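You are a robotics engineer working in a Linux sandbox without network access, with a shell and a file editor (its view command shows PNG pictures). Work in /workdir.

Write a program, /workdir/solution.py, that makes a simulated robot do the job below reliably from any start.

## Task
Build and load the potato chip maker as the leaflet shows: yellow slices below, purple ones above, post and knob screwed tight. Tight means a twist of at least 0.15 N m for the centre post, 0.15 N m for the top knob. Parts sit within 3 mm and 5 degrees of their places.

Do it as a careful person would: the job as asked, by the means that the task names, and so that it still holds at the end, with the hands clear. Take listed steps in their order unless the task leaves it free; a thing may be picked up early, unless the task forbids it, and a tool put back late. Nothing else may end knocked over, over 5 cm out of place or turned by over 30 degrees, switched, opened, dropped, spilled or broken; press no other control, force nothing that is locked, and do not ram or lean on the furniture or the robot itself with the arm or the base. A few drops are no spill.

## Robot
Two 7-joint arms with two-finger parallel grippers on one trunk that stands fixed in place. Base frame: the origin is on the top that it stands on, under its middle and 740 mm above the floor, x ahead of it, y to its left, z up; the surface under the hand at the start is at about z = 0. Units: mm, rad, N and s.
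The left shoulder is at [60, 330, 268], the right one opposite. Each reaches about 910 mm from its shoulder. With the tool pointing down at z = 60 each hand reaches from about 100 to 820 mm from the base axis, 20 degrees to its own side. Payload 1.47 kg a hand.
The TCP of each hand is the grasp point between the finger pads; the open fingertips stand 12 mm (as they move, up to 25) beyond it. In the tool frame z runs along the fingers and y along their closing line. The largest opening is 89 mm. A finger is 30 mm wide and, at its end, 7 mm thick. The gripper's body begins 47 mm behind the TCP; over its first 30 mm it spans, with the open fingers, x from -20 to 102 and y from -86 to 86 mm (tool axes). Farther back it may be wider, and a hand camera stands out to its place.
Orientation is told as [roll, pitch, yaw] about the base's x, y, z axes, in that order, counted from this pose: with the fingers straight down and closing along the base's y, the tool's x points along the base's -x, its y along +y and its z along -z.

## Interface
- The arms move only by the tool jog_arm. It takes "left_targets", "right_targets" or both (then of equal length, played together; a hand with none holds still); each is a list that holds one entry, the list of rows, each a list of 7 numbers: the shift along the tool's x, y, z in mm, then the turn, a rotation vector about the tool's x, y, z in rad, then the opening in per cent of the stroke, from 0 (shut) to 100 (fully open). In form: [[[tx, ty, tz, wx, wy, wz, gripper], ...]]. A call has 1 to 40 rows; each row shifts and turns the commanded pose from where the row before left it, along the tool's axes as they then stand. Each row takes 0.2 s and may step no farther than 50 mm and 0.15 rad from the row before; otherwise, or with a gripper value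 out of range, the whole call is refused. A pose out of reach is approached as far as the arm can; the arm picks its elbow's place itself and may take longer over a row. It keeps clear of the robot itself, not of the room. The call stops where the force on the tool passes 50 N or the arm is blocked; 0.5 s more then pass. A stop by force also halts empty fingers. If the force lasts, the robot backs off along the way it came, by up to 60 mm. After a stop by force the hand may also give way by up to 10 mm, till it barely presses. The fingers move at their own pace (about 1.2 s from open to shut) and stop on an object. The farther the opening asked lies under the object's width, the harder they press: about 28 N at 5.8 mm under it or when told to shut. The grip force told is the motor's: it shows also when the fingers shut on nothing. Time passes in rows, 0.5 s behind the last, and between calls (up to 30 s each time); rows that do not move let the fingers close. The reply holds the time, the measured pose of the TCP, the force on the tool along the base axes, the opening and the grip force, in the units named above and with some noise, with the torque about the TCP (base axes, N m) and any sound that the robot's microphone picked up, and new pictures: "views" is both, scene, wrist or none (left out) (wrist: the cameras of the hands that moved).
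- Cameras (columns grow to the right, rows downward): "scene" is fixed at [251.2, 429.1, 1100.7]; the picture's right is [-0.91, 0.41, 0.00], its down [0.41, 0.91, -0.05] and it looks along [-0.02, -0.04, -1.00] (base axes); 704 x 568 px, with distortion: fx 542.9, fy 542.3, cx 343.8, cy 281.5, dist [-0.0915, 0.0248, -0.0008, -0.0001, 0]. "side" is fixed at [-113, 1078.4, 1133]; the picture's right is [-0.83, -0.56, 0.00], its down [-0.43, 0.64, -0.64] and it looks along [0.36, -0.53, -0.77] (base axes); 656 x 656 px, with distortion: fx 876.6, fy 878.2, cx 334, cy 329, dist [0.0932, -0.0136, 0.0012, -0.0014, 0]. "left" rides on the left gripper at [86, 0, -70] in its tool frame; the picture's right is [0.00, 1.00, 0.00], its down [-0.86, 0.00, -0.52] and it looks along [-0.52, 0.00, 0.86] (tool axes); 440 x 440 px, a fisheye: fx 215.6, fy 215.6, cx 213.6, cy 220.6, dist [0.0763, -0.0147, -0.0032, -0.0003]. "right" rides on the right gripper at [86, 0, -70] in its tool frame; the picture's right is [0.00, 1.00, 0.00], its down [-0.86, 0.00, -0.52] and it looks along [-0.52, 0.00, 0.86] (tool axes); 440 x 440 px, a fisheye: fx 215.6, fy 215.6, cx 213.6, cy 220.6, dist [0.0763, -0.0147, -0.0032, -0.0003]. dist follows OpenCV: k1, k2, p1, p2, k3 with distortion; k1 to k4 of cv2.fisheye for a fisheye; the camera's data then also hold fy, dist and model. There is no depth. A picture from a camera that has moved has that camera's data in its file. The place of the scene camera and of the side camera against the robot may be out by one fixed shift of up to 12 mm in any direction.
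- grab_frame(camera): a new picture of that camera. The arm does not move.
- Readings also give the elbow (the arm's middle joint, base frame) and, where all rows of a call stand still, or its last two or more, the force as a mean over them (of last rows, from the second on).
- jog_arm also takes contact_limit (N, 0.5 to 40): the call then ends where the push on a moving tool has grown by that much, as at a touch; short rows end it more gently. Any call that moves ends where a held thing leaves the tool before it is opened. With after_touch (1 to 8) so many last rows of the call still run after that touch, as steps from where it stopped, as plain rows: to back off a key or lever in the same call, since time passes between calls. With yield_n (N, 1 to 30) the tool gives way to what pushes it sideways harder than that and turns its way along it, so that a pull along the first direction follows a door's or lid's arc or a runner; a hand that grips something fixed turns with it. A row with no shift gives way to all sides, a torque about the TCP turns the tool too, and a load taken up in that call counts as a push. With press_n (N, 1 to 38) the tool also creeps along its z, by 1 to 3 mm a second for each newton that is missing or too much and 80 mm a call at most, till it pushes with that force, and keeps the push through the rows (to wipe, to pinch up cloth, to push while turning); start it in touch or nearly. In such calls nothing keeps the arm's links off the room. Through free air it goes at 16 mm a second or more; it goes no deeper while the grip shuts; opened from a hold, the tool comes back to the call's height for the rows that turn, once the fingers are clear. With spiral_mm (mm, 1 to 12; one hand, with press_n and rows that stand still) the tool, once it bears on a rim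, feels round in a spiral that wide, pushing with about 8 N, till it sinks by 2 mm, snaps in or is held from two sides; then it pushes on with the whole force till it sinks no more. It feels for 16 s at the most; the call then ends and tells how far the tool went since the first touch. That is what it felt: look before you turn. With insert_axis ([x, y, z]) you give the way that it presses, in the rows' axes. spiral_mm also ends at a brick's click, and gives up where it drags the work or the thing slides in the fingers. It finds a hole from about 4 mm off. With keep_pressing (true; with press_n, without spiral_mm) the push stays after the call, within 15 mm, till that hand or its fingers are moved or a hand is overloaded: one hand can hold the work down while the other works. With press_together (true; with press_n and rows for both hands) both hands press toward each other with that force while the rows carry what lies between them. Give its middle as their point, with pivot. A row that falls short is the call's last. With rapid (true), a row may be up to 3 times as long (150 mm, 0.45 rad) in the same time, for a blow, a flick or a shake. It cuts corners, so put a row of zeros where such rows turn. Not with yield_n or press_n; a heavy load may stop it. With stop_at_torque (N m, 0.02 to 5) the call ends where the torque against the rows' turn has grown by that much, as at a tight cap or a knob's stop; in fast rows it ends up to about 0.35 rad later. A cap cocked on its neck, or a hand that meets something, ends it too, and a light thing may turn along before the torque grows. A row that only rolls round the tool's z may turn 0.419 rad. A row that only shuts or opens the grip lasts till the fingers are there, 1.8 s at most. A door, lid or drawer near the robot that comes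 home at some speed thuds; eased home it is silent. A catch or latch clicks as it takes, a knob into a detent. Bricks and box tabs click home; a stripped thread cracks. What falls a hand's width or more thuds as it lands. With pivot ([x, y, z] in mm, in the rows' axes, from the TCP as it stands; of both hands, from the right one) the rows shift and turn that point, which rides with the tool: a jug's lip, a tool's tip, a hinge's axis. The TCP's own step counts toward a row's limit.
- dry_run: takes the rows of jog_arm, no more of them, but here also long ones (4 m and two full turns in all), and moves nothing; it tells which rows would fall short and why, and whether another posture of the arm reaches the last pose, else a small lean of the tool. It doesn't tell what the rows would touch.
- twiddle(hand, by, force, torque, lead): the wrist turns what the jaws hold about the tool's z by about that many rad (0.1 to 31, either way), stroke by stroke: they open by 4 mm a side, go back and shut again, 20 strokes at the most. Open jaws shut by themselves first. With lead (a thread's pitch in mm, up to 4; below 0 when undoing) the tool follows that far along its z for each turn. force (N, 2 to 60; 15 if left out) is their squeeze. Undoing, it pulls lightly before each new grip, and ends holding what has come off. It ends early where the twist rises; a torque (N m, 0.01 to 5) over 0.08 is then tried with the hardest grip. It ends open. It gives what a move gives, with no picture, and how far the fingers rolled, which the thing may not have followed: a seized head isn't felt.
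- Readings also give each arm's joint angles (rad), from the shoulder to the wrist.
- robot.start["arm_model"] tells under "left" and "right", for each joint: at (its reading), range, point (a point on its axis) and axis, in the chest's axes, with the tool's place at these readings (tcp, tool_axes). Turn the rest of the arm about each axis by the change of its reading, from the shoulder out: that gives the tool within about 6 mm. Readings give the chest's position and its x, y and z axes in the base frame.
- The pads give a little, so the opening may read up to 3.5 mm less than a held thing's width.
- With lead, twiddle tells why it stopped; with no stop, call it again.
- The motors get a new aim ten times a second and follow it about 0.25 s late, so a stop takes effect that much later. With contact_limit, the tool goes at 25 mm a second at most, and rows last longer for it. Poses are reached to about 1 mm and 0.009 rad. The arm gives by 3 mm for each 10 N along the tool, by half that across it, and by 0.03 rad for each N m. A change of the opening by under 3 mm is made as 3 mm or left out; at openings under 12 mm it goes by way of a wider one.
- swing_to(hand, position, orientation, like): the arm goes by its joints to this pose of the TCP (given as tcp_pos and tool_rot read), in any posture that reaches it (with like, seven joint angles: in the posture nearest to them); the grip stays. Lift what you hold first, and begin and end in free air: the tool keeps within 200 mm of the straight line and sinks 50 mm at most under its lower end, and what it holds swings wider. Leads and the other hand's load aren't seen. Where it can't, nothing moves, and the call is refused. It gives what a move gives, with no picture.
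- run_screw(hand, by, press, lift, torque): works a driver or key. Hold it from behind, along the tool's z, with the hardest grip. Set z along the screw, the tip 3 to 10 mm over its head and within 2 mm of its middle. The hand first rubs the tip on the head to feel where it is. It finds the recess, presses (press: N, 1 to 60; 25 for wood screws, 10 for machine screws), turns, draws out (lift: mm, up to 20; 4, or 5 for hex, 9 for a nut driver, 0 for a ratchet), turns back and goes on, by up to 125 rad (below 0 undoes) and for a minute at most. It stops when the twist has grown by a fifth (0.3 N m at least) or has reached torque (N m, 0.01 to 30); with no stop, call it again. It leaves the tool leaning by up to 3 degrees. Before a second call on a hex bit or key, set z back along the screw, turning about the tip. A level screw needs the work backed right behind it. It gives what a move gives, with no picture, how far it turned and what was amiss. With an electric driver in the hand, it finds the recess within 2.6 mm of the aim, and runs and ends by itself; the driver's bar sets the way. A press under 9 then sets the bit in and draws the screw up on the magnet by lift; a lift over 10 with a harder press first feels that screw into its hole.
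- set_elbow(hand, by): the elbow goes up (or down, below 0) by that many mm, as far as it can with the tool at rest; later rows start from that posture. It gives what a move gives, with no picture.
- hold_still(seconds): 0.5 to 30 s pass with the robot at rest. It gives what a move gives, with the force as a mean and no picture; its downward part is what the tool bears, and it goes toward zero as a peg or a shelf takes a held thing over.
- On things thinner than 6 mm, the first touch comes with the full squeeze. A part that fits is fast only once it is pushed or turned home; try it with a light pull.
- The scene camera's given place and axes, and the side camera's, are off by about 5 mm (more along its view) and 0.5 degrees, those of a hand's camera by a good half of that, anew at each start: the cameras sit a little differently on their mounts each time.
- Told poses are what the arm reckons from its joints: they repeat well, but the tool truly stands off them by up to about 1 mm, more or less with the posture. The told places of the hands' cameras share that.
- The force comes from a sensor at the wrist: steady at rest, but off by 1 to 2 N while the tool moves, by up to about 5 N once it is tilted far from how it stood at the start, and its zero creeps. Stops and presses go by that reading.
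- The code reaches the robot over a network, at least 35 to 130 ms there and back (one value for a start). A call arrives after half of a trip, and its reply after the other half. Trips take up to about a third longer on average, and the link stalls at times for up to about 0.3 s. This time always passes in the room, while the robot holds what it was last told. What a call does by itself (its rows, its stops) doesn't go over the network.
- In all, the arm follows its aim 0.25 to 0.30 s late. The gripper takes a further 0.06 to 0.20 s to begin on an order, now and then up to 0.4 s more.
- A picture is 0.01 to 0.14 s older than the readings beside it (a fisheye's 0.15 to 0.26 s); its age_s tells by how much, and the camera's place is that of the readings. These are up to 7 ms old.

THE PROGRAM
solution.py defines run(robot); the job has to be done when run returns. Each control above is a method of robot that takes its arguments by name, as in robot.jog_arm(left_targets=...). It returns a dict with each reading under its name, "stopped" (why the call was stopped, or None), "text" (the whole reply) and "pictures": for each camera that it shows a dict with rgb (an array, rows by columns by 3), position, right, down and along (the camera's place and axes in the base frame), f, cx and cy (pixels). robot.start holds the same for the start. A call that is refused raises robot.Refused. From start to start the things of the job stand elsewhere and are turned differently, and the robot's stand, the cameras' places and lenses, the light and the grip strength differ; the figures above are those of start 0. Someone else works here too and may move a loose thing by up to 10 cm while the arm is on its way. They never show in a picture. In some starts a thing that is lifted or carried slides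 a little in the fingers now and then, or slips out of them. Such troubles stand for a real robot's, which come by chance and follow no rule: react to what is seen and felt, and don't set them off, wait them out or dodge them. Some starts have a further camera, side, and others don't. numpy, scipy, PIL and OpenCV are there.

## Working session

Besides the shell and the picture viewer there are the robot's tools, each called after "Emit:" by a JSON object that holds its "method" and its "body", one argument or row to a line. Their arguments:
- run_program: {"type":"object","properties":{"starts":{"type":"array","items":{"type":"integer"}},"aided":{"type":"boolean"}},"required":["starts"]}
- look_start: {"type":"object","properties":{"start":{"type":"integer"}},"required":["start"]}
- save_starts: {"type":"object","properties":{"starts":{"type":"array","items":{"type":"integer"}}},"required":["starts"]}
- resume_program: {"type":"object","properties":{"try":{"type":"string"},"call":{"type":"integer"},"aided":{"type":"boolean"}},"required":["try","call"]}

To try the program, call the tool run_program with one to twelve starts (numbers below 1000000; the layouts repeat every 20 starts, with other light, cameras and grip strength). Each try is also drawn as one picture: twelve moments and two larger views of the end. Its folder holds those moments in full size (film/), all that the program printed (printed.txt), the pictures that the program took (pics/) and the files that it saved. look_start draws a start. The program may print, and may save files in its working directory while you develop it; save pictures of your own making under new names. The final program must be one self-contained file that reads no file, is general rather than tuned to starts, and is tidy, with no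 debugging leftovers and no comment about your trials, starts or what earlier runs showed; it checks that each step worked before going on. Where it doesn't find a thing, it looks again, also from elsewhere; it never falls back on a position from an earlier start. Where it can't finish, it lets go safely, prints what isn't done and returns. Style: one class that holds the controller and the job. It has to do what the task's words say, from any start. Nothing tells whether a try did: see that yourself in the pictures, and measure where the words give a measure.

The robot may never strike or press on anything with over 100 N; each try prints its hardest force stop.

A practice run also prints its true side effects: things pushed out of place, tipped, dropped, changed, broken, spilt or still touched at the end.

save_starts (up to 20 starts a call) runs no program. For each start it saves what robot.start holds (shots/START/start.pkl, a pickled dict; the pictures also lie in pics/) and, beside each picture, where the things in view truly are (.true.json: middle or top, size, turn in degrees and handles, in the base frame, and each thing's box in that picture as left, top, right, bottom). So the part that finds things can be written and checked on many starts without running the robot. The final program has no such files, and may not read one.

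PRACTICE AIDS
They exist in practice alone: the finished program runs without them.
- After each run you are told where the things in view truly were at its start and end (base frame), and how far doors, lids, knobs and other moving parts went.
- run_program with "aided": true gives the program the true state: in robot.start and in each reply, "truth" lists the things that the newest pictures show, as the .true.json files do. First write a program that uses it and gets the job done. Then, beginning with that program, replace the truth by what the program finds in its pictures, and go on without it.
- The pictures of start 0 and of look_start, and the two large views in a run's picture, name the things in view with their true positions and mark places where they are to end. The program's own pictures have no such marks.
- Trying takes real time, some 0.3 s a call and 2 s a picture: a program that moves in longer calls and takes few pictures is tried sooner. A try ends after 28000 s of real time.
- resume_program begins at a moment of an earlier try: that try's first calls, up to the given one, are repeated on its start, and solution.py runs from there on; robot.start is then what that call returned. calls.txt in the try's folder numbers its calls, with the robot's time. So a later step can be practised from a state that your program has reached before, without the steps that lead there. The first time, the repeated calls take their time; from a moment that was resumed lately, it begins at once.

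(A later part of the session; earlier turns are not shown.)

Emit:
{"method": "run_program", "body": {
  "starts": [700,701,702,703,704,705,706,707,708,709]
}}

```text
start 700: the program ran to its end; ended at 945 s after 639 calls; force stops 0; side effects: none; picture: runs/073_start700/film.png
truly, at the start (base frame, mm): drip dish middle [322.0, 311.0, 21.0], turned 58.0 degrees; slotted ring middle [239.0, -54.0, 13.0], turned -89.0 degrees; yellow potato slice middle [214.0, 578.0, 28.0], turned -93.0 degrees; yellow potato slice middle [258.0, 576.0, 28.0], turned -93.0 degrees; yellow potato slice middle [302.0, 574.0, 28.0], turned -93.0 degrees; yellow potato slice middle [345.0, 571.0, 28.0], turned -93.0 degrees; yellow potato slice middle [389.0, 569.0, 28.0], turned -93.0 degrees; yellow potato slice middle [433.0, 567.0, 28.0], turned -93.0 degrees; slotted ring middle [389.0, 37.0, 13.0], turned -89.0 degrees; purple potato slice middle [218.0, 658.0, 28.0], turned -93.0 degrees; purple potato slice middle [262.0, 656.0, 28.0], turned -93.0 degrees; purple potato slice middle [306.0, 654.0, 28.0], turned -93.0 degrees; purple potato slice middle [350.0, 651.0, 28.0], turned -93.0 degrees; purple potato slice middle [394.0, 649.0, 28.0], turned -93.0 degrees; purple potato slice middle [438.0, 646.0, 28.0], turned -93.0 degrees; centre post middle [405.0, -93.0, 49.0], turned 91.0 degrees
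truly, at the end (base frame, mm): drip dish middle [322.0, 311.0, 21.0], turned 58.0 degrees; slotted ring middle [322.0, 310.0, 95.0], turned -31.0 degrees; yellow potato slice middle [367.0, 332.0, 35.0], turned -153.0 degrees; yellow potato slice middle [364.0, 282.0, 35.0], turned 148.0 degrees; yellow potato slice middle [319.0, 260.0, 35.0], turned 86.0 degrees; yellow potato slice middle [324.0, 360.0, 35.0], turned -93.0 degrees; yellow potato slice middle [278.0, 288.0, 35.0], turned -154.0 degrees; yellow potato slice middle [281.0, 336.0, 35.0], turned 147.0 degrees; slotted ring middle [322.0, 310.0, 19.0], turned -34.0 degrees; purple potato slice middle [366.0, 284.0, 111.0], turned 149.0 degrees; purple potato slice middle [367.0, 335.0, 111.0], turned -151.0 degrees; purple potato slice middle [320.0, 259.0, 111.0], turned 89.0 degrees; purple potato slice middle [323.0, 362.0, 111.0], turned -91.0 degrees; purple potato slice middle [279.0, 287.0, 111.0], turned -151.0 degrees; purple potato slice middle [281.0, 335.0, 111.0], turned 148.0 degrees; centre post middle [322.0, 311.0, 72.0], turned 143.0 degrees
Setback: the upper ring has turned on its stud.
Setback: the knob was moved.

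start 701: the program ran to its end; ended at 849 s after 520 calls; force stops 0; side effects: none; picture: runs/073_start701/film.png
truly, at the start (base frame, mm): drip dish middle [347.0, 353.0, 21.0], turned 86.0 degrees; slotted ring middle [247.0, -131.0, 13.0], turned -84.0 degrees; yellow potato slice middle [212.0, 646.0, 28.0], turned -104.0 degrees; yellow potato slice middle [255.0, 636.0, 28.0], turned -104.0 degrees; yellow potato slice middle [298.0, 625.0, 28.0], turned -104.0 degrees; yellow potato slice middle [340.0, 614.0, 28.0], turned -104.0 degrees; yellow potato slice middle [383.0, 603.0, 28.0], turned -104.0 degrees; yellow potato slice middle [426.0, 593.0, 28.0], turned -104.0 degrees; slotted ring middle [387.0, -26.0, 13.0], turned -84.0 degrees; purple potato slice middle [232.0, 724.0, 28.0], turned -104.0 degrees; purple potato slice middle [275.0, 713.0, 28.0], turned -104.0 degrees; purple potato slice middle [317.0, 703.0, 28.0], turned -104.0 degrees; purple potato slice middle [360.0, 692.0, 28.0], turned -104.0 degrees; purple potato slice middle [403.0, 681.0, 28.0], turned -104.0 degrees; purple potato slice middle [445.0, 670.0, 28.0], turned -104.0 degrees; centre post middle [415.0, -154.0, 49.0], turned 96.0 degrees
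truly, at the end (base frame, mm): drip dish middle [346.0, 354.0, 21.0], turned 86.0 degrees; slotted ring middle [346.0, 355.0, 95.0], turned -19.0 degrees; yellow potato slice middle [394.0, 337.0, 35.0], turned 159.0 degrees; yellow potato slice middle [385.0, 387.0, 35.0], turned -140.0 degrees; yellow potato slice middle [354.0, 305.0, 35.0], turned 99.0 degrees; yellow potato slice middle [338.0, 404.0, 35.0], turned -80.0 degrees; yellow potato slice middle [308.0, 323.0, 35.0], turned -140.0 degrees; yellow potato slice middle [300.0, 372.0, 35.0], turned 160.0 degrees; slotted ring middle [346.0, 354.0, 19.0], turned -20.0 degrees; purple potato slice middle [395.0, 339.0, 111.0], turned 161.0 degrees; purple potato slice middle [384.0, 388.0, 111.0], turned -139.0 degrees; purple potato slice middle [356.0, 305.0, 111.0], turned 102.0 degrees; purple potato slice middle [336.0, 404.0, 111.0], turned -79.0 degrees; purple potato slice middle [309.0, 322.0, 111.0], turned -139.0 degrees; purple potato slice middle [299.0, 371.0, 111.0], turned 161.0 degrees; centre post middle [346.0, 354.0, 72.0], turned 148.0 degrees

start 702: the program ran to its end; ended at 925 s after 578 calls; force stops 0; side effects: none; picture: runs/073_start702/film.png
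truly, at the start (base frame, mm): drip dish middle [326.0, -33.0, 21.0], turned -166.0 degrees; slotted ring middle [243.0, -446.0, 13.0], turned -79.0 degrees; yellow potato slice middle [217.0, 249.0, 28.0], turned -85.0 degrees; yellow potato slice middle [261.0, 252.0, 28.0], turned -85.0 degrees; yellow potato slice middle [305.0, 256.0, 28.0], turned -85.0 degrees; yellow potato slice middle [349.0, 260.0, 28.0], turned -85.0 degrees; yellow potato slice middle [393.0, 263.0, 28.0], turned -85.0 degrees; yellow potato slice middle [436.0, 267.0, 28.0], turned -85.0 degrees; slotted ring middle [373.0, -328.0, 13.0], turned -79.0 degrees; purple potato slice middle [210.0, 328.0, 28.0], turned -85.0 degrees; purple potato slice middle [254.0, 332.0, 28.0], turned -85.0 degrees; purple potato slice middle [298.0, 336.0, 28.0], turned -85.0 degrees; purple potato slice middle [342.0, 339.0, 28.0], turned -85.0 degrees; purple potato slice middle [386.0, 343.0, 28.0], turned -85.0 degrees; purple potato slice middle [430.0, 347.0, 28.0], turned -85.0 degrees; centre post middle [413.0, -453.0, 49.0], turned 101.0 degrees
truly, at the end (base frame, mm): drip dish middle [326.0, -33.0, 21.0], turned -166.0 degrees; slotted ring middle [327.0, -32.0, 19.0], turned 37.0 degrees; yellow potato slice middle [334.0, -84.0, 35.0], turned -82.0 degrees; yellow potato slice middle [375.0, -52.0, 35.0], turned -22.0 degrees; yellow potato slice middle [286.0, -63.0, 35.0], turned 37.0 degrees; yellow potato slice middle [366.0, -3.0, 35.0], turned 37.0 degrees; yellow potato slice middle [281.0, -13.0, 35.0], turned -23.0 degrees; yellow potato slice middle [320.0, 18.0, 35.0], turned -82.0 degrees; slotted ring middle [326.0, -33.0, 95.0], turned -21.0 degrees; purple potato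 slice middle [335.0, -84.0, 111.0], turned 100.0 degrees; purple potato slice middle [373.0, -50.0, 111.0], turned -21.0 degrees; purple potato slice middle [287.0, -66.0, 111.0], turned 39.0 degrees; purple potato slice middle [363.0, -2.0, 111.0], turned 39.0 degrees; purple potato slice middle [279.0, -16.0, 111.0], turned -21.0 degrees; purple potato slice middle [317.0, 17.0, 111.0], turned -81.0 degrees; centre post middle [326.0, -33.0, 72.0], turned -177.0 degrees
Setback: the yellow slice slipped out of the fingers.

start 703: the program ran to its end; ended at 847 s after 519 calls; force stops 0; side effects: none; picture: runs/073_start703/film.png
truly, at the start (base frame, mm): drip dish middle [284.0, 331.0, 21.0], turned -132.0 degrees; slotted ring middle [180.0, -161.0, 13.0], turned -89.0 degrees; yellow potato slice middle [178.0, 624.0, 28.0], turned -96.0 degrees; yellow potato slice middle [222.0, 619.0, 28.0], turned -96.0 degrees; yellow potato slice middle [266.0, 615.0, 28.0], turned -96.0 degrees; yellow potato slice middle [309.0, 610.0, 28.0], turned -96.0 degrees; yellow potato slice middle [353.0, 606.0, 28.0], turned -96.0 degrees; yellow potato slice middle [397.0, 601.0, 28.0], turned -96.0 degrees; slotted ring middle [329.0, -68.0, 13.0], turned -89.0 degrees; purple potato slice middle [186.0, 703.0, 28.0], turned -96.0 degrees; purple potato slice middle [230.0, 699.0, 28.0], turned -96.0 degrees; purple potato slice middle [274.0, 694.0, 28.0], turned -96.0 degrees; purple potato slice middle [318.0, 690.0, 28.0], turned -96.0 degrees; purple potato slice middle [361.0, 685.0, 28.0], turned -96.0 degrees; purple potato slice middle [405.0, 681.0, 28.0], turned -96.0 degrees; centre post middle [346.0, -198.0, 49.0], turned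 91.0 degrees
truly, at the end (base frame, mm): drip dish middle [284.0, 331.0, 21.0], turned -132.0 degrees; slotted ring middle [285.0, 331.0, 19.0], turned -29.0 degrees; yellow potato slice middle [329.0, 306.0, 35.0], turned 150.0 degrees; yellow potato slice middle [329.0, 357.0, 35.0], turned -149.0 degrees; yellow potato slice middle [286.0, 280.0, 35.0], turned 91.0 degrees; yellow potato slice middle [284.0, 382.0, 35.0], turned -90.0 degrees; yellow potato slice middle [244.0, 306.0, 35.0], turned -150.0 degrees; yellow potato slice middle [240.0, 357.0, 35.0], turned 150.0 degrees; slotted ring middle [285.0, 331.0, 95.0], turned -28.0 degrees; purple potato slice middle [330.0, 307.0, 111.0], turned 152.0 degrees; purple potato slice middle [328.0, 358.0, 111.0], turned -148.0 degrees; purple potato slice middle [286.0, 280.0, 111.0], turned 91.0 degrees; purple potato slice middle [283.0, 382.0, 111.0], turned -88.0 degrees; purple potato slice middle [242.0, 305.0, 111.0], turned -148.0 degrees; purple potato slice middle [241.0, 354.0, 111.0], turned 152.0 degrees; centre post middle [284.0, 331.0, 72.0], turned 142.0 degrees
Setback: the ring was moved.

start 704: the program ran to its end; ended at 949 s after 573 calls; force stops 0; side effects: none; picture: runs/073_start704/film.png
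truly, at the start (base frame, mm): drip dish middle [342.0, 1.0, 21.0], turned -159.0 degrees; slotted ring middle [269.0, -412.0, 13.0], turned -92.0 degrees; yellow potato slice middle [224.0, 361.0, 28.0], turned -108.0 degrees; yellow potato slice middle [266.0, 347.0, 28.0], turned -108.0 degrees; yellow potato slice middle [308.0, 334.0, 28.0], turned -108.0 degrees; yellow potato slice middle [350.0, 321.0, 28.0], turned -108.0 degrees; yellow potato slice middle [392.0, 307.0, 28.0], turned -108.0 degrees; yellow potato slice middle [433.0, 294.0, 28.0], turned -108.0 degrees; slotted ring middle [422.0, -327.0, 13.0], turned -92.0 degrees; purple potato slice middle [248.0, 437.0, 28.0], turned -108.0 degrees; purple potato slice middle [290.0, 424.0, 28.0], turned -108.0 degrees; purple potato slice middle [332.0, 410.0, 28.0], turned -108.0 degrees; purple potato slice middle [374.0, 397.0, 28.0], turned -108.0 degrees; purple potato slice middle [416.0, 383.0, 28.0], turned -108.0 degrees; purple potato slice middle [458.0, 370.0, 28.0], turned -108.0 degrees; centre post middle [432.0, -458.0, 49.0], turned 88.0 degrees
truly, at the end (base frame, mm): drip dish middle [342.0, 1.0, 21.0], turned -159.0 degrees; slotted ring middle [342.0, 1.0, 95.0], turned -18.0 degrees; yellow potato slice middle [388.0, -14.0, 35.0], turned 160.0 degrees; yellow potato slice middle [353.0, -46.0, 35.0], turned 101.0 degrees; yellow potato slice middle [305.0, -32.0, 35.0], turned 41.0 degrees; yellow potato slice middle [381.0, 35.0, 35.0], turned -139.0 degrees; yellow potato slice middle [297.0, 18.0, 35.0], turned 161.0 degrees; yellow potato slice middle [333.0, 50.0, 35.0], turned 101.0 degrees; slotted ring middle [343.0, 2.0, 19.0], turned -19.0 degrees; purple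 potato slice middle [353.0, -47.0, 111.0], turned 102.0 degrees; purple potato slice middle [391.0, -15.0, 111.0], turned 161.0 degrees; purple potato slice middle [304.0, -33.0, 111.0], turned 42.0 degrees; purple potato slice middle [380.0, 35.0, 111.0], turned -138.0 degrees; purple potato slice middle [296.0, 17.0, 111.0], turned 162.0 degrees; purple potato slice middle [332.0, 49.0, 111.0], turned 102.0 degrees; centre post middle [342.0, 1.0, 72.0], turned 170.0 degrees

start 705: the program ran to its end; ended at 852 s after 549 calls; force stops 0; side effects: none; picture: runs/073_start705/film.png
truly, at the start (base frame, mm): drip dish middle [281.0, 147.0, 21.0], turned 54.0 degrees; slotted ring middle [234.0, -209.0, 13.0], turned -93.0 degrees; yellow potato slice middle [173.0, 512.0, 28.0], turned -98.0 degrees; yellow potato slice middle [217.0, 506.0, 28.0], turned -98.0 degrees; yellow potato slice middle [261.0, 500.0, 28.0], turned -98.0 degrees; yellow potato slice middle [304.0, 494.0, 28.0], turned -98.0 degrees; yellow potato slice middle [348.0, 488.0, 28.0], turned -98.0 degrees; yellow potato slice middle [391.0, 482.0, 28.0], turned -98.0 degrees; slotted ring middle [390.0, -128.0, 13.0], turned -93.0 degrees; purple potato slice middle [184.0, 591.0, 28.0], turned -98.0 degrees; purple potato slice middle [228.0, 585.0, 28.0], turned -98.0 degrees; purple potato slice middle [271.0, 579.0, 28.0], turned -98.0 degrees; purple potato slice middle [315.0, 573.0, 28.0], turned -98.0 degrees; purple potato slice middle [359.0, 567.0, 28.0], turned -98.0 degrees; purple potato slice middle [402.0, 561.0, 28.0], turned -98.0 degrees; centre post middle [397.0, -259.0, 49.0], turned 87.0 degrees
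truly, at the end (base frame, mm): drip dish middle [280.0, 147.0, 21.0], turned 53.0 degrees; slotted ring middle [280.0, 146.0, 95.0], turned -69.0 degrees; yellow potato slice middle [296.0, 100.0, 35.0], turned 110.0 degrees; yellow potato slice middle [330.0, 138.0, 35.0], turned 171.0 degrees; yellow potato slice middle [247.0, 107.0, 35.0], turned 51.0 degrees; yellow potato slice middle [311.0, 185.0, 35.0], turned -129.0 degrees; yellow potato slice middle [231.0, 154.0, 35.0], turned 170.0 degrees; yellow potato slice middle [262.0, 191.0, 35.0], turned 110.0 degrees; slotted ring middle [279.0, 146.0, 19.0], turned -70.0 degrees; purple potato slice middle [298.0, 99.0, 111.0], turned 111.0 degrees; purple potato slice middle [329.0, 138.0, 111.0], turned 171.0 degrees; purple potato slice middle [248.0, 107.0, 111.0], turned 51.0 degrees; purple potato slice middle [312.0, 186.0, 111.0], turned -129.0 degrees; purple potato slice middle [232.0, 153.0, 111.0], turned 171.0 degrees; purple potato slice middle [263.0, 191.0, 111.0], turned 111.0 degrees; centre post middle [280.0, 147.0, 72.0], turned 138.0 degrees

start 706: the program ran to its end; ended at 944 s after 596 calls; force stops 0; side effects: none; picture: runs/073_start706/film.png
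truly, at the start (base frame, mm): drip dish middle [289.0, -122.0, 21.0], turned 165.0 degrees; slotted ring middle [158.0, -586.0, 13.0], turned -104.0 degrees; yellow potato slice middle [190.0, 77.0, 28.0], turned -92.0 degrees; yellow potato slice middle [234.0, 75.0, 28.0], turned -92.0 degrees; yellow potato slice middle [278.0, 74.0, 28.0], turned -92.0 degrees; yellow potato slice middle [322.0, 73.0, 28.0], turned -92.0 degrees; yellow potato slice middle [366.0, 72.0, 28.0], turned -92.0 degrees; yellow potato slice middle [410.0, 71.0, 28.0], turned -92.0 degrees; slotted ring middle [325.0, -535.0, 13.0], turned -104.0 degrees; purple potato slice middle [192.0, 157.0, 28.0], turned -92.0 degrees; purple potato slice middle [236.0, 155.0, 28.0], turned -92.0 degrees; purple potato slice middle [280.0, 154.0, 28.0], turned -92.0 degrees; purple potato slice middle [324.0, 153.0, 28.0], turned -92.0 degrees; purple potato slice middle [368.0, 152.0, 28.0], turned -92.0 degrees; purple potato slice middle [412.0, 151.0, 28.0], turned -92.0 degrees; centre post middle [308.0, -665.0, 49.0], turned 76.0 degrees
truly, at the end (base frame, mm): drip dish middle [289.0, -122.0, 21.0], turned 166.0 degrees; slotted ring middle [289.0, -122.0, 19.0], turned 29.0 degrees; yellow potato slice middle [244.0, -146.0, 35.0], turned 29.0 degrees; yellow potato slice middle [332.0, -99.0, 35.0], turned 28.0 degrees; yellow potato slice middle [245.0, -95.0, 35.0], turned -31.0 degrees; yellow potato slice middle [291.0, -71.0, 35.0], turned -91.0 degrees; slotted ring middle [289.0, -121.0, 95.0], turned -30.0 degrees; purple potato slice middle [289.0, -173.0, 111.0], turned -89.0 degrees; purple potato slice middle [331.0, -145.0, 111.0], turned -30.0 degrees; purple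 potato slice middle [244.0, -148.0, 111.0], turned 30.0 degrees; purple potato slice middle [330.0, -97.0, 111.0], turned 30.0 degrees; purple potato slice middle [244.0, -96.0, 111.0], turned -30.0 degrees; purple potato slice middle [289.0, -70.0, 111.0], turned -90.0 degrees; centre post middle [289.0, -122.0, 72.0], turned 159.0 degrees; top knob middle [289.0, -122.0, 118.0], turned 161.0 degrees; maze leaflet middle [535.0, -230.0, 833.0], turned -90.0 degrees

start 707: the program ran to its end; ended at 978 s after 601 calls; force stops 0; side effects: none; picture: runs/073_start707/film.png
truly, at the start (base frame, mm): drip dish middle [338.0, -75.0, 21.0], turned -14.0 degrees; slotted ring middle [259.0, -514.0, 13.0], turned -85.0 degrees; yellow potato slice middle [215.0, 209.0, 28.0], turned -83.0 degrees; yellow potato slice middle [259.0, 215.0, 28.0], turned -83.0 degrees; yellow potato slice middle [302.0, 220.0, 28.0], turned -83.0 degrees; yellow potato slice middle [346.0, 225.0, 28.0], turned -83.0 degrees; yellow potato slice middle [390.0, 231.0, 28.0], turned -83.0 degrees; yellow potato slice middle [433.0, 236.0, 28.0], turned -83.0 degrees; slotted ring middle [401.0, -412.0, 13.0], turned -85.0 degrees; purple potato slice middle [205.0, 288.0, 28.0], turned -83.0 degrees; purple potato slice middle [249.0, 294.0, 28.0], turned -83.0 degrees; purple potato slice middle [292.0, 299.0, 28.0], turned -83.0 degrees; purple potato slice middle [336.0, 305.0, 28.0], turned -83.0 degrees; purple potato slice middle [380.0, 310.0, 28.0], turned -83.0 degrees; purple potato slice middle [423.0, 316.0, 28.0], turned -83.0 degrees; centre post middle [427.0, -540.0, 49.0], turned 95.0 degrees
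truly, at the end (base frame, mm): drip dish middle [338.0, -74.0, 21.0], turned -14.0 degrees; slotted ring middle [338.0, -74.0, 95.0], turned 34.0 degrees; yellow potato slice middle [384.0, -96.0, 35.0], turned -25.0 degrees; yellow potato slice middle [341.0, -123.0, 35.0], turned -85.0 degrees; yellow potato slice middle [295.0, -102.0, 35.0], turned 34.0 degrees; yellow potato slice middle [377.0, -47.0, 35.0], turned 34.0 degrees; yellow potato slice middle [333.0, -23.0, 35.0], turned -85.0 degrees; yellow potato slice middle [292.0, -52.0, 35.0], turned -25.0 degrees; slotted ring middle [338.0, -74.0, 19.0], turned -25.0 degrees; purple potato slice middle [385.0, -96.0, 111.0], turned 154.0 degrees; purple potato slice middle [342.0, -124.0, 111.0], turned -85.0 degrees; purple potato slice middle [379.0, -47.0, 111.0], turned 34.0 degrees; purple potato slice middle [295.0, -102.0, 111.0], turned 35.0 degrees; purple potato slice middle [334.0, -22.0, 111.0], turned -85.0 degrees; purple potato slice middle [292.0, -51.0, 111.0], turned -26.0 degrees; centre post middle [338.0, -74.0, 72.0], turned 146.0 degrees
Setback: the yellow slice slipped out of the fingers.
Setback: the ring was moved.

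start 708: the program ran to its end; ended at 955 s after 615 calls; force stops 0; side effects: none; picture: runs/073_start708/film.png
truly, at the start (base frame, mm): drip dish middle [330.0, 0.0, 21.0], turned 86.0 degrees; slotted ring middle [234.0, -375.0, 13.0], turned -87.0 degrees; yellow potato slice middle [245.0, 340.0, 28.0], turned -82.0 degrees; yellow potato slice middle [288.0, 346.0, 28.0], turned -82.0 degrees; yellow potato slice middle [332.0, 352.0, 28.0], turned -82.0 degrees; yellow potato slice middle [376.0, 358.0, 28.0], turned -82.0 degrees; yellow potato slice middle [419.0, 364.0, 28.0], turned -82.0 degrees; yellow potato slice middle [463.0, 370.0, 28.0], turned -82.0 degrees; slotted ring middle [380.0, -278.0, 13.0], turned -87.0 degrees; purple potato slice middle [234.0, 419.0, 28.0], turned -82.0 degrees; purple potato slice middle [278.0, 425.0, 28.0], turned -82.0 degrees; purple potato slice middle [321.0, 431.0, 28.0], turned -82.0 degrees; purple potato slice middle [365.0, 437.0, 28.0], turned -82.0 degrees; purple potato slice middle [408.0, 443.0, 28.0], turned -82.0 degrees; purple potato slice middle [452.0, 449.0, 28.0], turned -82.0 degrees; centre post middle [401.0, -407.0, 49.0], turned 93.0 degrees
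truly, at the end (base frame, mm): drip dish middle [330.0, 0.0, 21.0], turned 86.0 degrees; slotted ring middle [330.0, 0.0, 19.0], turned -20.0 degrees; yellow potato slice middle [339.0, -50.0, 35.0], turned 100.0 degrees; yellow potato slice middle [376.0, -16.0, 35.0], turned -20.0 degrees; yellow potato slice middle [369.0, 33.0, 35.0], turned 41.0 degrees; yellow potato slice middle [293.0, -33.0, 35.0], turned -140.0 degrees; yellow potato slice middle [284.0, 17.0, 35.0], turned -20.0 degrees; yellow potato slice middle [322.0, 48.0, 35.0], turned -80.0 degrees; slotted ring middle [330.0, 0.0, 95.0], turned -19.0 degrees; purple potato slice middle [339.0, -47.0, 111.0], turned 102.0 degrees; purple potato slice middle [378.0, -16.0, 111.0], turned 161.0 degrees; purple potato slice middle [292.0, -33.0, 111.0], turned 41.0 degrees; purple potato slice middle [367.0, 34.0, 111.0], turned -139.0 degrees; purple potato slice middle [284.0, 16.0, 111.0], turned 161.0 degrees; purple potato slice middle [321.0, 48.0, 111.0], turned 101.0 degrees; centre post middle [330.0, 0.0, 72.0], turned 145.0 degrees
Setback: the yellow slice slipped out of the fingers.

start 709: the program ran to its end; ended at 899 s after 560 calls; force stops 0; side effects: none; picture: runs/073_start709/film.png
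truly, at the start (base frame, mm): drip dish middle [357.0, 194.0, 21.0], turned -19.0 degrees; slotted ring middle [270.0, -244.0, 13.0], turned -100.0 degrees; yellow potato slice middle [225.0, 488.0, 28.0], turned -101.0 degrees; yellow potato slice middle [269.0, 480.0, 28.0], turned -101.0 degrees; yellow potato slice middle [312.0, 471.0, 28.0], turned -101.0 degrees; yellow potato slice middle [355.0, 463.0, 28.0], turned -101.0 degrees; yellow potato slice middle [398.0, 455.0, 28.0], turned -101.0 degrees; yellow potato slice middle [442.0, 447.0, 28.0], turned -101.0 degrees; slotted ring middle [434.0, -182.0, 13.0], turned -100.0 degrees; purple potato slice middle [240.0, 566.0, 28.0], turned -101.0 degrees; purple potato slice middle [284.0, 558.0, 28.0], turned -101.0 degrees; purple potato slice middle [327.0, 550.0, 28.0], turned -101.0 degrees; purple potato slice middle [370.0, 542.0, 28.0], turned -101.0 degrees; purple potato slice middle [413.0, 534.0, 28.0], turned -101.0 degrees; purple potato slice middle [457.0, 525.0, 28.0], turned -101.0 degrees; centre post middle [425.0, -313.0, 49.0], turned 80.0 degrees
truly, at the end (base frame, mm): drip dish middle [355.0, 196.0, 21.0], turned -21.0 degrees; slotted ring middle [356.0, 196.0, 95.0], turned -54.0 degrees; yellow potato slice middle [384.0, 155.0, 35.0], turned 126.0 degrees; yellow potato slice middle [406.0, 200.0, 35.0], turned -175.0 degrees; yellow potato slice middle [335.0, 150.0, 35.0], turned 65.0 degrees; yellow potato slice middle [377.0, 242.0, 35.0], turned -114.0 degrees; yellow potato slice middle [308.0, 192.0, 35.0], turned -174.0 degrees; yellow potato slice middle [327.0, 235.0, 35.0], turned 125.0 degrees; slotted ring middle [356.0, 196.0, 19.0], turned -55.0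 degrees; purple potato slice middle [385.0, 154.0, 111.0], turned 126.0 degrees; purple potato slice middle [407.0, 200.0, 111.0], turned -174.0 degrees; purple potato slice middle [336.0, 150.0, 111.0], turned 66.0 degrees; purple potato slice middle [377.0, 242.0, 111.0], turned -114.0 degrees; purple potato slice middle [307.0, 190.0, 111.0], turned -174.0 degrees; purple potato slice middle [328.0, 235.0, 111.0], turned 126.0 degrees; centre post middle [355.0, 196.0, 72.0], turned 130.0 degrees
```

Emit:
{"method": "run_program", "body": {
  "starts": [810,811,812,813,814,815,816,817,818,819]
}}

```text
start 810: the program ran to its end; ended at 868 s after 540 calls; force stops 0; side effects: none; picture: runs/074_start810/film.png
truly, at the start (base frame, mm): drip dish middle [288.0, 358.0, 21.0], turned 31.0 degrees; slotted ring middle [177.0, -52.0, 13.0], turned -92.0 degrees; yellow potato slice middle [165.0, 613.0, 28.0], turned -89.0 degrees; yellow potato slice middle [209.0, 614.0, 28.0], turned -89.0 degrees; yellow potato slice middle [253.0, 615.0, 28.0], turned -89.0 degrees; yellow potato slice middle [297.0, 616.0, 28.0], turned -89.0 degrees; yellow potato slice middle [341.0, 616.0, 28.0], turned -89.0 degrees; yellow potato slice middle [385.0, 617.0, 28.0], turned -89.0 degrees; slotted ring middle [331.0, 32.0, 13.0], turned -92.0 degrees; purple potato slice middle [163.0, 693.0, 28.0], turned -89.0 degrees; purple potato slice middle [207.0, 694.0, 28.0], turned -89.0 degrees; purple potato slice middle [251.0, 695.0, 28.0], turned -89.0 degrees; purple potato slice middle [295.0, 696.0, 28.0], turned -89.0 degrees; purple potato slice middle [339.0, 696.0, 28.0], turned -89.0 degrees; purple potato slice middle [383.0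, 697.0, 28.0], turned -89.0 degrees; centre post middle [340.0, -99.0, 49.0], turned 88.0 degrees
truly, at the end (base frame, mm): drip dish middle [287.0, 358.0, 21.0], turned 31.0 degrees; slotted ring middle [288.0, 357.0, 95.0], turned -87.0 degrees; yellow potato slice middle [328.0, 389.0, 35.0], turned -143.0 degrees; yellow potato slice middle [334.0, 336.0, 35.0], turned 158.0 degrees; yellow potato slice middle [282.0, 408.0, 35.0], turned -83.0 degrees; yellow potato slice middle [295.0, 307.0, 35.0], turned 97.0 degrees; yellow potato slice middle [241.0, 379.0, 35.0], turned 157.0 degrees; yellow potato slice middle [247.0, 328.0, 35.0], turned -143.0 degrees; slotted ring middle [288.0, 358.0, 19.0], turned -23.0 degrees; purple potato slice middle [330.0, 386.0, 111.0], turned -146.0 degrees; purple potato slice middle [333.0, 335.0, 111.0], turned 154.0 degrees; purple potato slice middle [285.0, 407.0, 111.0], turned -86.0 degrees; purple potato slice middle [291.0, 306.0, 111.0], turned 93.0 degrees; purple potato slice middle [245.0, 379.0, 111.0], turned 153.0 degrees; purple potato slice middle [247.0, 331.0, 111.0], turned -147.0 degrees; centre post middle [287.0, 358.0, 72.0], turned 123.0 degrees

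start 811: the program ran to its end; ended at 924 s after 570 calls; force stops 0; side effects: none; picture: runs/074_start811/film.png
truly, at the start (base frame, mm): drip dish middle [340.0, 137.0, 21.0], turned 78.0 degrees; slotted ring middle [234.0, -412.0, 13.0], turned -87.0 degrees; yellow potato slice middle [226.0, 325.0, 28.0], turned -88.0 degrees; yellow potato slice middle [270.0, 326.0, 28.0], turned -88.0 degrees; yellow potato slice middle [313.0, 328.0, 28.0], turned -88.0 degrees; yellow potato slice middle [357.0, 329.0, 28.0], turned -88.0 degrees; yellow potato slice middle [401.0, 331.0, 28.0], turned -88.0 degrees; yellow potato slice middle [445.0, 332.0, 28.0], turned -88.0 degrees; slotted ring middle [380.0, -316.0, 13.0], turned -87.0 degrees; purple potato slice middle [223.0, 405.0, 28.0], turned -88.0 degrees; purple potato slice middle [267.0, 406.0, 28.0], turned -88.0 degrees; purple potato slice middle [311.0, 407.0, 28.0], turned -88.0 degrees; purple potato slice middle [355.0, 409.0, 28.0], turned -88.0 degrees; purple potato slice middle [399.0, 410.0, 28.0], turned -88.0 degrees; purple potato slice middle [443.0, 412.0, 28.0], turned -88.0 degrees; centre post middle [401.0, -445.0, 49.0], turned 93.0 degrees
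truly, at the end (base frame, mm): drip dish middle [340.0, 138.0, 21.0], turned 78.0 degrees; slotted ring middle [340.0, 139.0, 19.0], turned -4.0 degrees; yellow potato slice middle [392.0, 136.0, 35.0], turned 176.0 degrees; yellow potato slice middle [363.0, 93.0, 35.0], turned -65.0 degrees; yellow potato slice middle [314.0, 99.0, 35.0], turned -124.0 degrees; yellow potato slice middle [368.0, 180.0, 35.0], turned 55.0 degrees; yellow potato slice middle [290.0, 143.0, 35.0], turned -4.0 degrees; yellow potato slice middle [319.0, 184.0, 35.0], turned -65.0 degrees; slotted ring middle [340.0, 139.0, 95.0], turned -4.0 degrees; purple potato slice middle [362.0, 95.0, 111.0], turned 116.0 degrees; purple potato slice middle [390.0, 136.0, 111.0], turned 175.0 degrees; purple potato slice middle [312.0, 96.0, 111.0], turned 56.0 degrees; purple potato slice middle [368.0, 181.0, 111.0], turned -123.0 degrees; purple potato slice middle [291.0, 142.0, 111.0], turned 176.0 degrees; purple potato slice middle [319.0, 183.0, 111.0], turned 116.0 degrees; top knob middle [340.0, 138.0, 118.0], turned 130.0 degrees

start 812: the program ran to its end; ended at 822 s after 539 calls; force stops 0; side effects: none; picture: runs/074_start812/film.png
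truly, at the start (base frame, mm): drip dish middle [328.0, 284.0, 21.0], turned 170.0 degrees; slotted ring middle [267.0, -201.0, 13.0], turned -97.0 degrees; yellow potato slice middle [232.0, 568.0, 28.0], turned -96.0 degrees; yellow potato slice middle [276.0, 563.0, 28.0], turned -96.0 degrees; yellow potato slice middle [320.0, 559.0, 28.0], turned -96.0 degrees; yellow potato slice middle [364.0, 554.0, 28.0], turned -96.0 degrees; yellow potato slice middle [408.0, 550.0, 28.0], turned -96.0 degrees; yellow potato slice middle [451.0, 546.0, 28.0], turned -96.0 degrees; slotted ring middle [426.0, -129.0, 13.0], turned -97.0 degrees; purple potato slice middle [240.0, 647.0, 28.0], turned -96.0 degrees; purple potato slice middle [284.0, 643.0, 28.0], turned -96.0 degrees; purple potato slice middle [328.0, 638.0, 28.0], turned -96.0 degrees; purple potato slice middle [372.0, 634.0, 28.0], turned -96.0 degrees; purple potato slice middle [416.0, 630.0, 28.0], turned -96.0 degrees; purple potato slice middle [459.0, 625.0, 28.0], turned -96.0 degrees; centre post middle [426.0, -260.0, 49.0], turned 83.0 degrees
truly, at the end (base frame, mm): drip dish middle [328.0, 284.0, 21.0], turned 171.0 degrees; slotted ring middle [329.0, 284.0, 95.0], turned -36.0 degrees; yellow potato slice middle [368.0, 253.0, 35.0], turned 141.0 degrees; yellow potato slice middle [375.0, 302.0, 35.0], turned -159.0 degrees; yellow potato slice middle [321.0, 236.0, 35.0], turned 81.0 degrees; yellow potato slice middle [337.0, 334.0, 35.0], turned -99.0 degrees; yellow potato slice middle [283.0, 267.0, 35.0], turned -158.0 degrees; yellow potato slice middle [291.0, 314.0, 35.0], turned 141.0 degrees; slotted ring middle [329.0, 284.0, 19.0], turned -39.0 degrees; purple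 potato slice middle [370.0, 254.0, 111.0], turned 144.0 degrees; purple potato slice middle [375.0, 304.0, 111.0], turned -156.0 degrees; purple potato slice middle [324.0, 234.0, 111.0], turned 84.0 degrees; purple potato slice middle [335.0, 335.0, 111.0], turned -96.0 degrees; purple potato slice middle [284.0, 265.0, 111.0], turned -156.0 degrees; purple potato slice middle [290.0, 313.0, 111.0], turned 144.0 degrees; centre post middle [328.0, 284.0, 72.0], turned 136.0 degrees

start 813: the program ran to its end; ended at 905 s after 565 calls; force stops 0; side effects: none; picture: runs/074_start813/film.png
truly, at the start (base frame, mm): drip dish middle [332.0, 117.0, 21.0], turned -17.0 degrees; slotted ring middle [226.0, -305.0, 13.0], turned -91.0 degrees; yellow potato slice middle [230.0, 373.0, 28.0], turned -75.0 degrees; yellow potato slice middle [273.0, 384.0, 28.0], turned -75.0 degrees; yellow potato slice middle [315.0, 395.0, 28.0], turned -75.0 degrees; yellow potato slice middle [358.0, 407.0, 28.0], turned -75.0 degrees; yellow potato slice middle [400.0, 418.0, 28.0], turned -75.0 degrees; yellow potato slice middle [443.0, 429.0, 28.0], turned -75.0 degrees; slotted ring middle [378.0, -218.0, 13.0], turned -91.0 degrees; purple potato slice middle [210.0, 450.0, 28.0], turned -75.0 degrees; purple potato slice middle [252.0, 461.0, 28.0], turned -75.0 degrees; purple potato slice middle [295.0, 473.0, 28.0], turned -75.0 degrees; purple potato slice middle [337.0, 484.0, 28.0], turned -75.0 degrees; purple potato slice middle [380.0, 495.0, 28.0], turned -75.0 degrees; purple potato slice middle [422.0, 507.0, 28.0], turned -75.0 degrees; centre post middle [390.0, -348.0, 49.0], turned 89.0 degrees
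truly, at the end (base frame, mm): drip dish middle [332.0, 118.0, 21.0], turned -17.0 degrees; slotted ring middle [333.0, 117.0, 19.0], turned -67.0 degrees; yellow potato slice middle [353.0, 70.0, 35.0], turned 113.0 degrees; yellow potato slice middle [382.0, 111.0, 35.0], turned -7.0 degrees; yellow potato slice middle [304.0, 79.0, 35.0], turned -127.0 degrees; yellow potato slice middle [363.0, 155.0, 35.0], turned 53.0 degrees; yellow potato slice middle [282.0, 124.0, 35.0], turned -7.0 degrees; yellow potato slice middle [313.0, 165.0, 35.0], turned -67.0 degrees; slotted ring middle [333.0, 117.0, 95.0], turned -66.0 degrees; purple potato slice middle [353.0, 73.0, 111.0], turned 114.0 degrees; purple potato slice middle [384.0, 112.0, 111.0], turned 174.0 degrees; purple potato slice middle [303.0, 76.0, 111.0], turned 54.0 degrees; purple potato slice middle [363.0, 159.0, 111.0], turned -127.0 degrees; purple potato slice middle [284.0, 122.0, 111.0], turned 174.0 degrees; purple potato slice middle [314.0, 162.0, 111.0], turned 114.0 degrees; centre post middle [332.0, 118.0, 72.0], turned 141.0 degrees

start 814: the program ran to its end; ended at 948 s after 573 calls; force stops 0; side effects: none; picture: runs/074_start814/film.png
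truly, at the start (base frame, mm): drip dish middle [328.0, 3.0, 21.0], turned -93.0 degrees; slotted ring middle [236.0, -413.0, 13.0], turned -90.0 degrees; yellow potato slice middle [240.0, 294.0, 28.0], turned -85.0 degrees; yellow potato slice middle [284.0, 298.0, 28.0], turned -85.0 degrees; yellow potato slice middle [328.0, 302.0, 28.0], turned -85.0 degrees; yellow potato slice middle [372.0, 306.0, 28.0], turned -85.0 degrees; yellow potato slice middle [416.0, 310.0, 28.0], turned -85.0 degrees; yellow potato slice middle [459.0, 314.0, 28.0], turned -85.0 degrees; slotted ring middle [386.0, -322.0, 13.0], turned -90.0 degrees; purple potato slice middle [233.0, 374.0, 28.0], turned -85.0 degrees; purple potato slice middle [277.0, 378.0, 28.0], turned -85.0 degrees; purple potato slice middle [321.0, 382.0, 28.0], turned -85.0 degrees; purple potato slice middle [364.0, 386.0, 28.0], turned -85.0 degrees; purple potato slice middle [408.0, 390.0, 28.0], turned -85.0 degrees; purple potato slice middle [452.0, 394.0, 28.0], turned -85.0 degrees; centre post middle [401.0, -452.0, 49.0], turned 90.0 degrees
truly, at the end (base frame, mm): drip dish middle [328.0, 3.0, 21.0], turned -93.0 degrees; slotted ring middle [328.0, 4.0, 19.0], turned -20.0 degrees; yellow potato slice middle [377.0, -14.0, 35.0], turned -21.0 degrees; yellow potato slice middle [337.0, -44.0, 35.0], turned -80.0 degrees; yellow potato slice middle [366.0, 35.0, 35.0], turned 39.0 degrees; yellow potato slice middle [292.0, -28.0, 35.0], turned -140.0 degrees; yellow potato slice middle [281.0, 21.0, 35.0], turned -20.0 degrees; yellow potato slice middle [319.0, 53.0, 35.0], turned -80.0 degrees; slotted ring middle [329.0, 4.0, 95.0], turned -18.0 degrees; purple potato slice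 middle [339.0, -45.0, 111.0], turned -78.0 degrees; purple potato slice middle [377.0, -12.0, 111.0], turned 161.0 degrees; purple potato slice middle [291.0, -30.0, 111.0], turned 41.0 degrees; purple potato slice middle [367.0, 37.0, 111.0], turned -139.0 degrees; purple potato slice middle [282.0, 19.0, 111.0], turned 162.0 degrees; purple potato slice middle [319.0, 52.0, 111.0], turned 102.0 degrees; centre post middle [328.0, 3.0, 72.0], turned 175.0 degrees
Setback: the ring is not where it was.

start 815: the program ran to its end; ended at 945 s after 628 calls; force stops 0; side effects: none; picture: runs/074_start815/film.png
truly, at the start (base frame, mm): drip dish middle [348.0, 321.0, 21.0], turned -76.0 degrees; slotted ring middle [248.0, -60.0, 13.0], turned -92.0 degrees; yellow potato slice middle [235.0, 613.0, 28.0], turned -97.0 degrees; yellow potato slice middle [278.0, 607.0, 28.0], turned -97.0 degrees; yellow potato slice middle [322.0, 602.0, 28.0], turned -97.0 degrees; yellow potato slice middle [366.0, 597.0, 28.0], turned -97.0 degrees; yellow potato slice middle [409.0, 592.0, 28.0], turned -97.0 degrees; yellow potato slice middle [453.0, 587.0, 28.0], turned -97.0 degrees; slotted ring middle [402.0, 25.0, 13.0], turned -92.0 degrees; purple potato slice middle [244.0, 692.0, 28.0], turned -97.0 degrees; purple potato slice middle [288.0, 687.0, 28.0], turned -97.0 degrees; purple potato slice middle [331.0, 682.0, 28.0], turned -97.0 degrees; purple potato slice middle [375.0, 676.0, 28.0], turned -97.0 degrees; purple potato slice middle [419.0, 671.0, 28.0], turned -97.0 degrees; purple potato slice middle [462.0, 666.0, 28.0], turned -97.0 degrees; centre post middle [412.0, -106.0, 49.0], turned 88.0 degrees
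truly, at the end (base frame, mm): drip dish middle [347.0, 320.0, 21.0], turned -76.0 degrees; slotted ring middle [348.0, 320.0, 95.0], turned -31.0 degrees; yellow potato slice middle [391.0, 294.0, 35.0], turned 148.0 degrees; yellow potato slice middle [393.0, 344.0, 35.0], turned -151.0 degrees; yellow potato slice middle [347.0, 270.0, 35.0], turned 88.0 degrees; yellow potato slice middle [350.0, 371.0, 35.0], turned -92.0 degrees; yellow potato slice middle [305.0, 297.0, 35.0], turned -152.0 degrees; yellow potato slice middle [307.0, 346.0, 35.0], turned 148.0 degrees; slotted ring middle [348.0, 320.0, 19.0], turned -32.0 degrees; purple potato slice middle [392.0, 294.0, 111.0], turned 149.0 degrees; purple potato slice middle [393.0, 345.0, 111.0], turned -150.0 degrees; purple potato slice middle [348.0, 370.0, 111.0], turned -91.0 degrees; purple potato slice middle [347.0, 269.0, 111.0], turned 89.0 degrees; purple potato slice middle [305.0, 296.0, 111.0], turned -151.0 degrees; purple potato slice middle [306.0, 346.0, 111.0], turned 148.0 degrees; centre post middle [347.0, 320.0, 72.0], turned 139.0 degrees
Setback: the purple slice slipped out of the fingers.

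start 816: the program ran to its end; ended at 1169 s after 755 calls; force stops 0; side effects: none; picture: runs/074_start816/film.png
truly, at the start (base frame, mm): drip dish middle [285.0, 307.0, 21.0], turned -11.0 degrees; slotted ring middle [167.0, -130.0, 13.0], turned -88.0 degrees; yellow potato slice middle [179.0, 522.0, 28.0], turned -81.0 degrees; yellow potato slice middle [222.0, 529.0, 28.0], turned -81.0 degrees; yellow potato slice middle [265.0, 536.0, 28.0], turned -81.0 degrees; yellow potato slice middle [309.0, 543.0, 28.0], turned -81.0 degrees; yellow potato slice middle [352.0, 550.0, 28.0], turned -81.0 degrees; yellow potato slice middle [396.0, 557.0, 28.0], turned -81.0 degrees; slotted ring middle [315.0, -36.0, 13.0], turned -88.0 degrees; purple potato slice middle [166.0, 601.0, 28.0], turned -81.0 degrees; purple potato slice middle [209.0, 608.0, 28.0], turned -81.0 degrees; purple potato slice middle [253.0, 615.0, 28.0], turned -81.0 degrees; purple potato slice middle [296.0, 622.0, 28.0], turned -81.0 degrees; purple potato slice middle [340.0, 629.0, 28.0], turned -81.0 degrees; purple potato slice middle [383.0, 636.0, 28.0], turned -81.0 degrees; centre post middle [334.0, -165.0, 49.0], turned 92.0 degrees
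truly, at the end (base frame, mm): drip dish middle [285.0, 307.0, 21.0], turned -10.0 degrees; slotted ring middle [285.0, 308.0, 19.0], turned -95.0 degrees; yellow potato slice middle [331.0, 330.0, 35.0], turned -155.0 degrees; yellow potato slice middle [326.0, 280.0, 35.0], turned 145.0 degrees; yellow potato slice middle [289.0, 359.0, 35.0], turned -95.0 degrees; yellow potato slice middle [237.0, 287.0, 35.0], turned -155.0 degrees; yellow potato slice middle [243.0, 338.0, 35.0], turned 144.0 degrees; yellow potato slice middle [280.0, 259.0, 35.0], turned -95.0 degrees; slotted ring middle [284.0, 307.0, 95.0], turned -45.0 degrees; purple potato slice middle [333.0, 321.0, 111.0], turned -165.0 degrees; purple potato slice middle [320.0, 271.0, 111.0], turned 134.0 degrees; purple potato slice middle [296.0, 355.0, 111.0], turned -105.0 degrees; purple potato slice middle [250.0, 342.0, 111.0], turned 135.0 degrees; purple potato slice middle [236.0, 294.0, 111.0], turned -165.0 degrees; purple potato slice middle [271.0, 260.0, 111.0], turned -105.0 degrees; centre post middle [285.0, 307.0, 72.0], turned 143.0 degrees
Setback: the yellow slice slipped out of the fingers.
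Setback: the yellow slice slipped out of the fingers.
Setback: the yellow slice slipped out of the fingers.
Setback: the knob is not where it was.
Setback: the purple slice slipped out of the fingers.
Setback: the purple slice slipped out of the fingers.

start 817: the program ran to its end; ended at 922 s after 597 calls; force stops 0; side effects: none; picture: runs/074_start817/film.png
truly, at the start (base frame, mm): drip dish middle [362.0, -145.0, 21.0], turned -93.0 degrees; slotted ring middle [225.0, -593.0, 13.0], turned -83.0 degrees; yellow potato slice middle [232.0, 170.0, 28.0], turned -99.0 degrees; yellow potato slice middle [276.0, 163.0, 28.0], turned -99.0 degrees; yellow potato slice middle [319.0, 156.0, 28.0], turned -99.0 degrees; yellow potato slice middle [363.0, 149.0, 28.0], turned -99.0 degrees; yellow potato slice middle [406.0, 142.0, 28.0], turned -99.0 degrees; yellow potato slice middle [450.0, 135.0, 28.0], turned -99.0 degrees; slotted ring middle [363.0, -486.0, 13.0], turned -83.0 degrees; purple potato slice middle [245.0, 249.0, 28.0], turned -99.0 degrees; purple potato slice middle [289.0, 242.0, 28.0], turned -99.0 degrees; purple potato slice middle [332.0, 235.0, 28.0], turned -99.0 degrees; purple potato slice middle [375.0, 228.0, 28.0], turned -99.0 degrees; purple potato slice middle [419.0, 221.0, 28.0], turned -99.0 degrees; purple potato slice middle [462.0, 214.0, 28.0], turned -99.0 degrees; centre post middle [393.0, -613.0, 49.0], turned 97.0 degrees
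truly, at the end (base frame, mm): drip dish middle [363.0, -145.0, 21.0], turned -93.0 degrees; slotted ring middle [364.0, -145.0, 19.0], turned -27.0 degrees; yellow potato slice middle [366.0, -195.0, 35.0], turned -86.0 degrees; yellow potato slice middle [407.0, -167.0, 35.0], turned -27.0 degrees; yellow potato slice middle [320.0, -173.0, 35.0], turned 33.0 degrees; yellow potato slice middle [405.0, -118.0, 35.0], turned 33.0 degrees; yellow potato slice middle [319.0, -122.0, 35.0], turned -27.0 degrees; yellow potato slice middle [361.0, -94.0, 35.0], turned -86.0 degrees; slotted ring middle [363.0, -145.0, 95.0], turned -25.0 degrees; purple potato slice middle [367.0, -193.0, 111.0], turned -84.0 degrees; purple potato slice middle [407.0, -166.0, 111.0], turned -25.0 degrees; purple potato slice middle [321.0, -175.0, 111.0], turned 35.0 degrees; purple potato slice middle [403.0, -117.0, 111.0], turned 35.0 degrees; purple potato slice middle [316.0, -124.0, 111.0], turned -24.0 degrees; purple potato slice middle [359.0, -94.0, 111.0], turned -84.0 degrees; centre post middle [363.0, -145.0, 72.0], turned 148.0 degrees
Setback: the yellow slice slipped out of the fingers.
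Setback: the yellow slice slipped out of the fingers.

start 818: the program ran to its end; ended at 904 s after 572 calls; force stops 0; side effects: none; picture: runs/074_start818/film.png
truly, at the start (base frame, mm): drip dish middle [343.0, 99.0, 21.0], turned 169.0 degrees; slotted ring middle [255.0, -406.0, 13.0], turned -92.0 degrees; yellow potato slice middle [244.0, 330.0, 28.0], turned -86.0 degrees; yellow potato slice middle [288.0, 333.0, 28.0], turned -86.0 degrees; yellow potato slice middle [332.0, 337.0, 28.0], turned -86.0 degrees; yellow potato slice middle [375.0, 340.0, 28.0], turned -86.0 degrees; yellow potato slice middle [419.0, 343.0, 28.0], turned -86.0 degrees; yellow potato slice middle [463.0, 347.0, 28.0], turned -86.0 degrees; slotted ring middle [407.0, -321.0, 13.0], turned -92.0 degrees; purple potato slice middle [238.0, 410.0, 28.0], turned -86.0 degrees; purple potato slice middle [282.0, 413.0, 28.0], turned -86.0 degrees; purple potato slice middle [326.0, 417.0, 28.0], turned -86.0 degrees; purple potato slice middle [369.0, 420.0, 28.0], turned -86.0 degrees; purple potato slice middle [413.0, 423.0, 28.0], turned -86.0 degrees; purple potato slice middle [457.0, 426.0, 28.0], turned -86.0 degrees; centre post middle [418.0, -451.0, 49.0], turned 88.0 degrees
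truly, at the end (base frame, mm): drip dish middle [342.0, 99.0, 21.0], turned 170.0 degrees; slotted ring middle [342.0, 99.0, 19.0], turned -9.0 degrees; yellow potato slice middle [392.0, 92.0, 35.0], turned 172.0 degrees; yellow potato slice middle [360.0, 53.0, 35.0], turned -68.0 degrees; yellow potato slice middle [372.0, 138.0, 35.0], turned 51.0 degrees; yellow potato slice middle [311.0, 62.0, 35.0], turned -129.0 degrees; yellow potato slice middle [291.0, 108.0, 35.0], turned -9.0 degrees; yellow potato slice middle [324.0, 146.0, 35.0], turned -69.0 degrees; slotted ring middle [342.0, 98.0, 95.0], turned -8.0 degrees; purple potato slice middle [359.0, 53.0, 111.0], turned 112.0 degrees; purple potato slice middle [392.0, 91.0, 111.0], turned 171.0 degrees; purple potato slice middle [310.0, 58.0, 111.0], turned 52.0 degrees; purple potato slice middle [374.0, 139.0, 111.0], turned -128.0 degrees; purple potato slice middle [294.0, 105.0, 111.0], turned 172.0 degrees; purple potato slice middle [325.0, 143.0, 111.0], turned 112.0 degrees; top knob middle [342.0, 99.0, 118.0], turned 112.0 degrees

start 819: the program ran to its end; ended at 827 s after 535 calls; force stops 0; side effects: none; picture: runs/074_start819/film.png
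truly, at the start (base frame, mm): drip dish middle [324.0, 249.0, 21.0], turned 168.0 degrees; slotted ring middle [233.0, -208.0, 13.0], turned -94.0 degrees; yellow potato slice middle [232.0, 548.0, 28.0], turned -84.0 degrees; yellow potato slice middle [275.0, 553.0, 28.0], turned -84.0 degrees; yellow potato slice middle [319.0, 557.0, 28.0], turned -84.0 degrees; yellow potato slice middle [363.0, 562.0, 28.0], turned -84.0 degrees; yellow potato slice middle [407.0, 566.0, 28.0], turned -84.0 degrees; yellow potato slice middle [450.0, 571.0, 28.0], turned -84.0 degrees; slotted ring middle [390.0, -129.0, 13.0], turned -94.0 degrees; purple potato slice middle [223.0, 628.0, 28.0], turned -84.0 degrees; purple potato slice middle [267.0, 632.0, 28.0], turned -84.0 degrees; purple potato slice middle [311.0, 637.0, 28.0], turned -84.0 degrees; purple potato slice middle [355.0, 641.0, 28.0], turned -84.0 degrees; purple potato slice middle [399.0, 646.0, 28.0], turned -84.0 degrees; purple potato slice middle [442.0, 650.0, 28.0], turned -84.0 degrees; centre post middle [395.0, -260.0, 49.0], turned 86.0 degrees
truly, at the end (base frame, mm): drip dish middle [324.0, 249.0, 21.0], turned 168.0 degrees; slotted ring middle [325.0, 249.0, 95.0], turned -46.0 degrees; yellow potato slice middle [362.0, 215.0, 35.0], turned 137.0 degrees; yellow potato slice middle [374.0, 264.0, 35.0], turned -163.0 degrees; yellow potato slice middle [314.0, 200.0, 35.0], turned 77.0 degrees; yellow potato slice middle [335.0, 299.0, 35.0], turned -103.0 degrees; yellow potato slice middle [277.0, 234.0, 35.0], turned -163.0 degrees; yellow potato slice middle [289.0, 282.0, 35.0], turned 137.0 degrees; slotted ring middle [324.0, 249.0, 19.0], turned -43.0 degrees; purple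 potato slice middle [361.0, 212.0, 111.0], turned 133.0 degrees; purple potato slice middle [375.0, 261.0, 111.0], turned -167.0 degrees; purple potato slice middle [311.0, 200.0, 111.0], turned 73.0 degrees; purple potato slice middle [340.0, 298.0, 111.0], turned -107.0 degrees; purple potato slice middle [278.0, 237.0, 111.0], turned -167.0 degrees; purple potato slice middle [291.0, 285.0, 111.0], turned 134.0 degrees; centre post middle [324.0, 249.0, 72.0], turned 109.0 degrees
```

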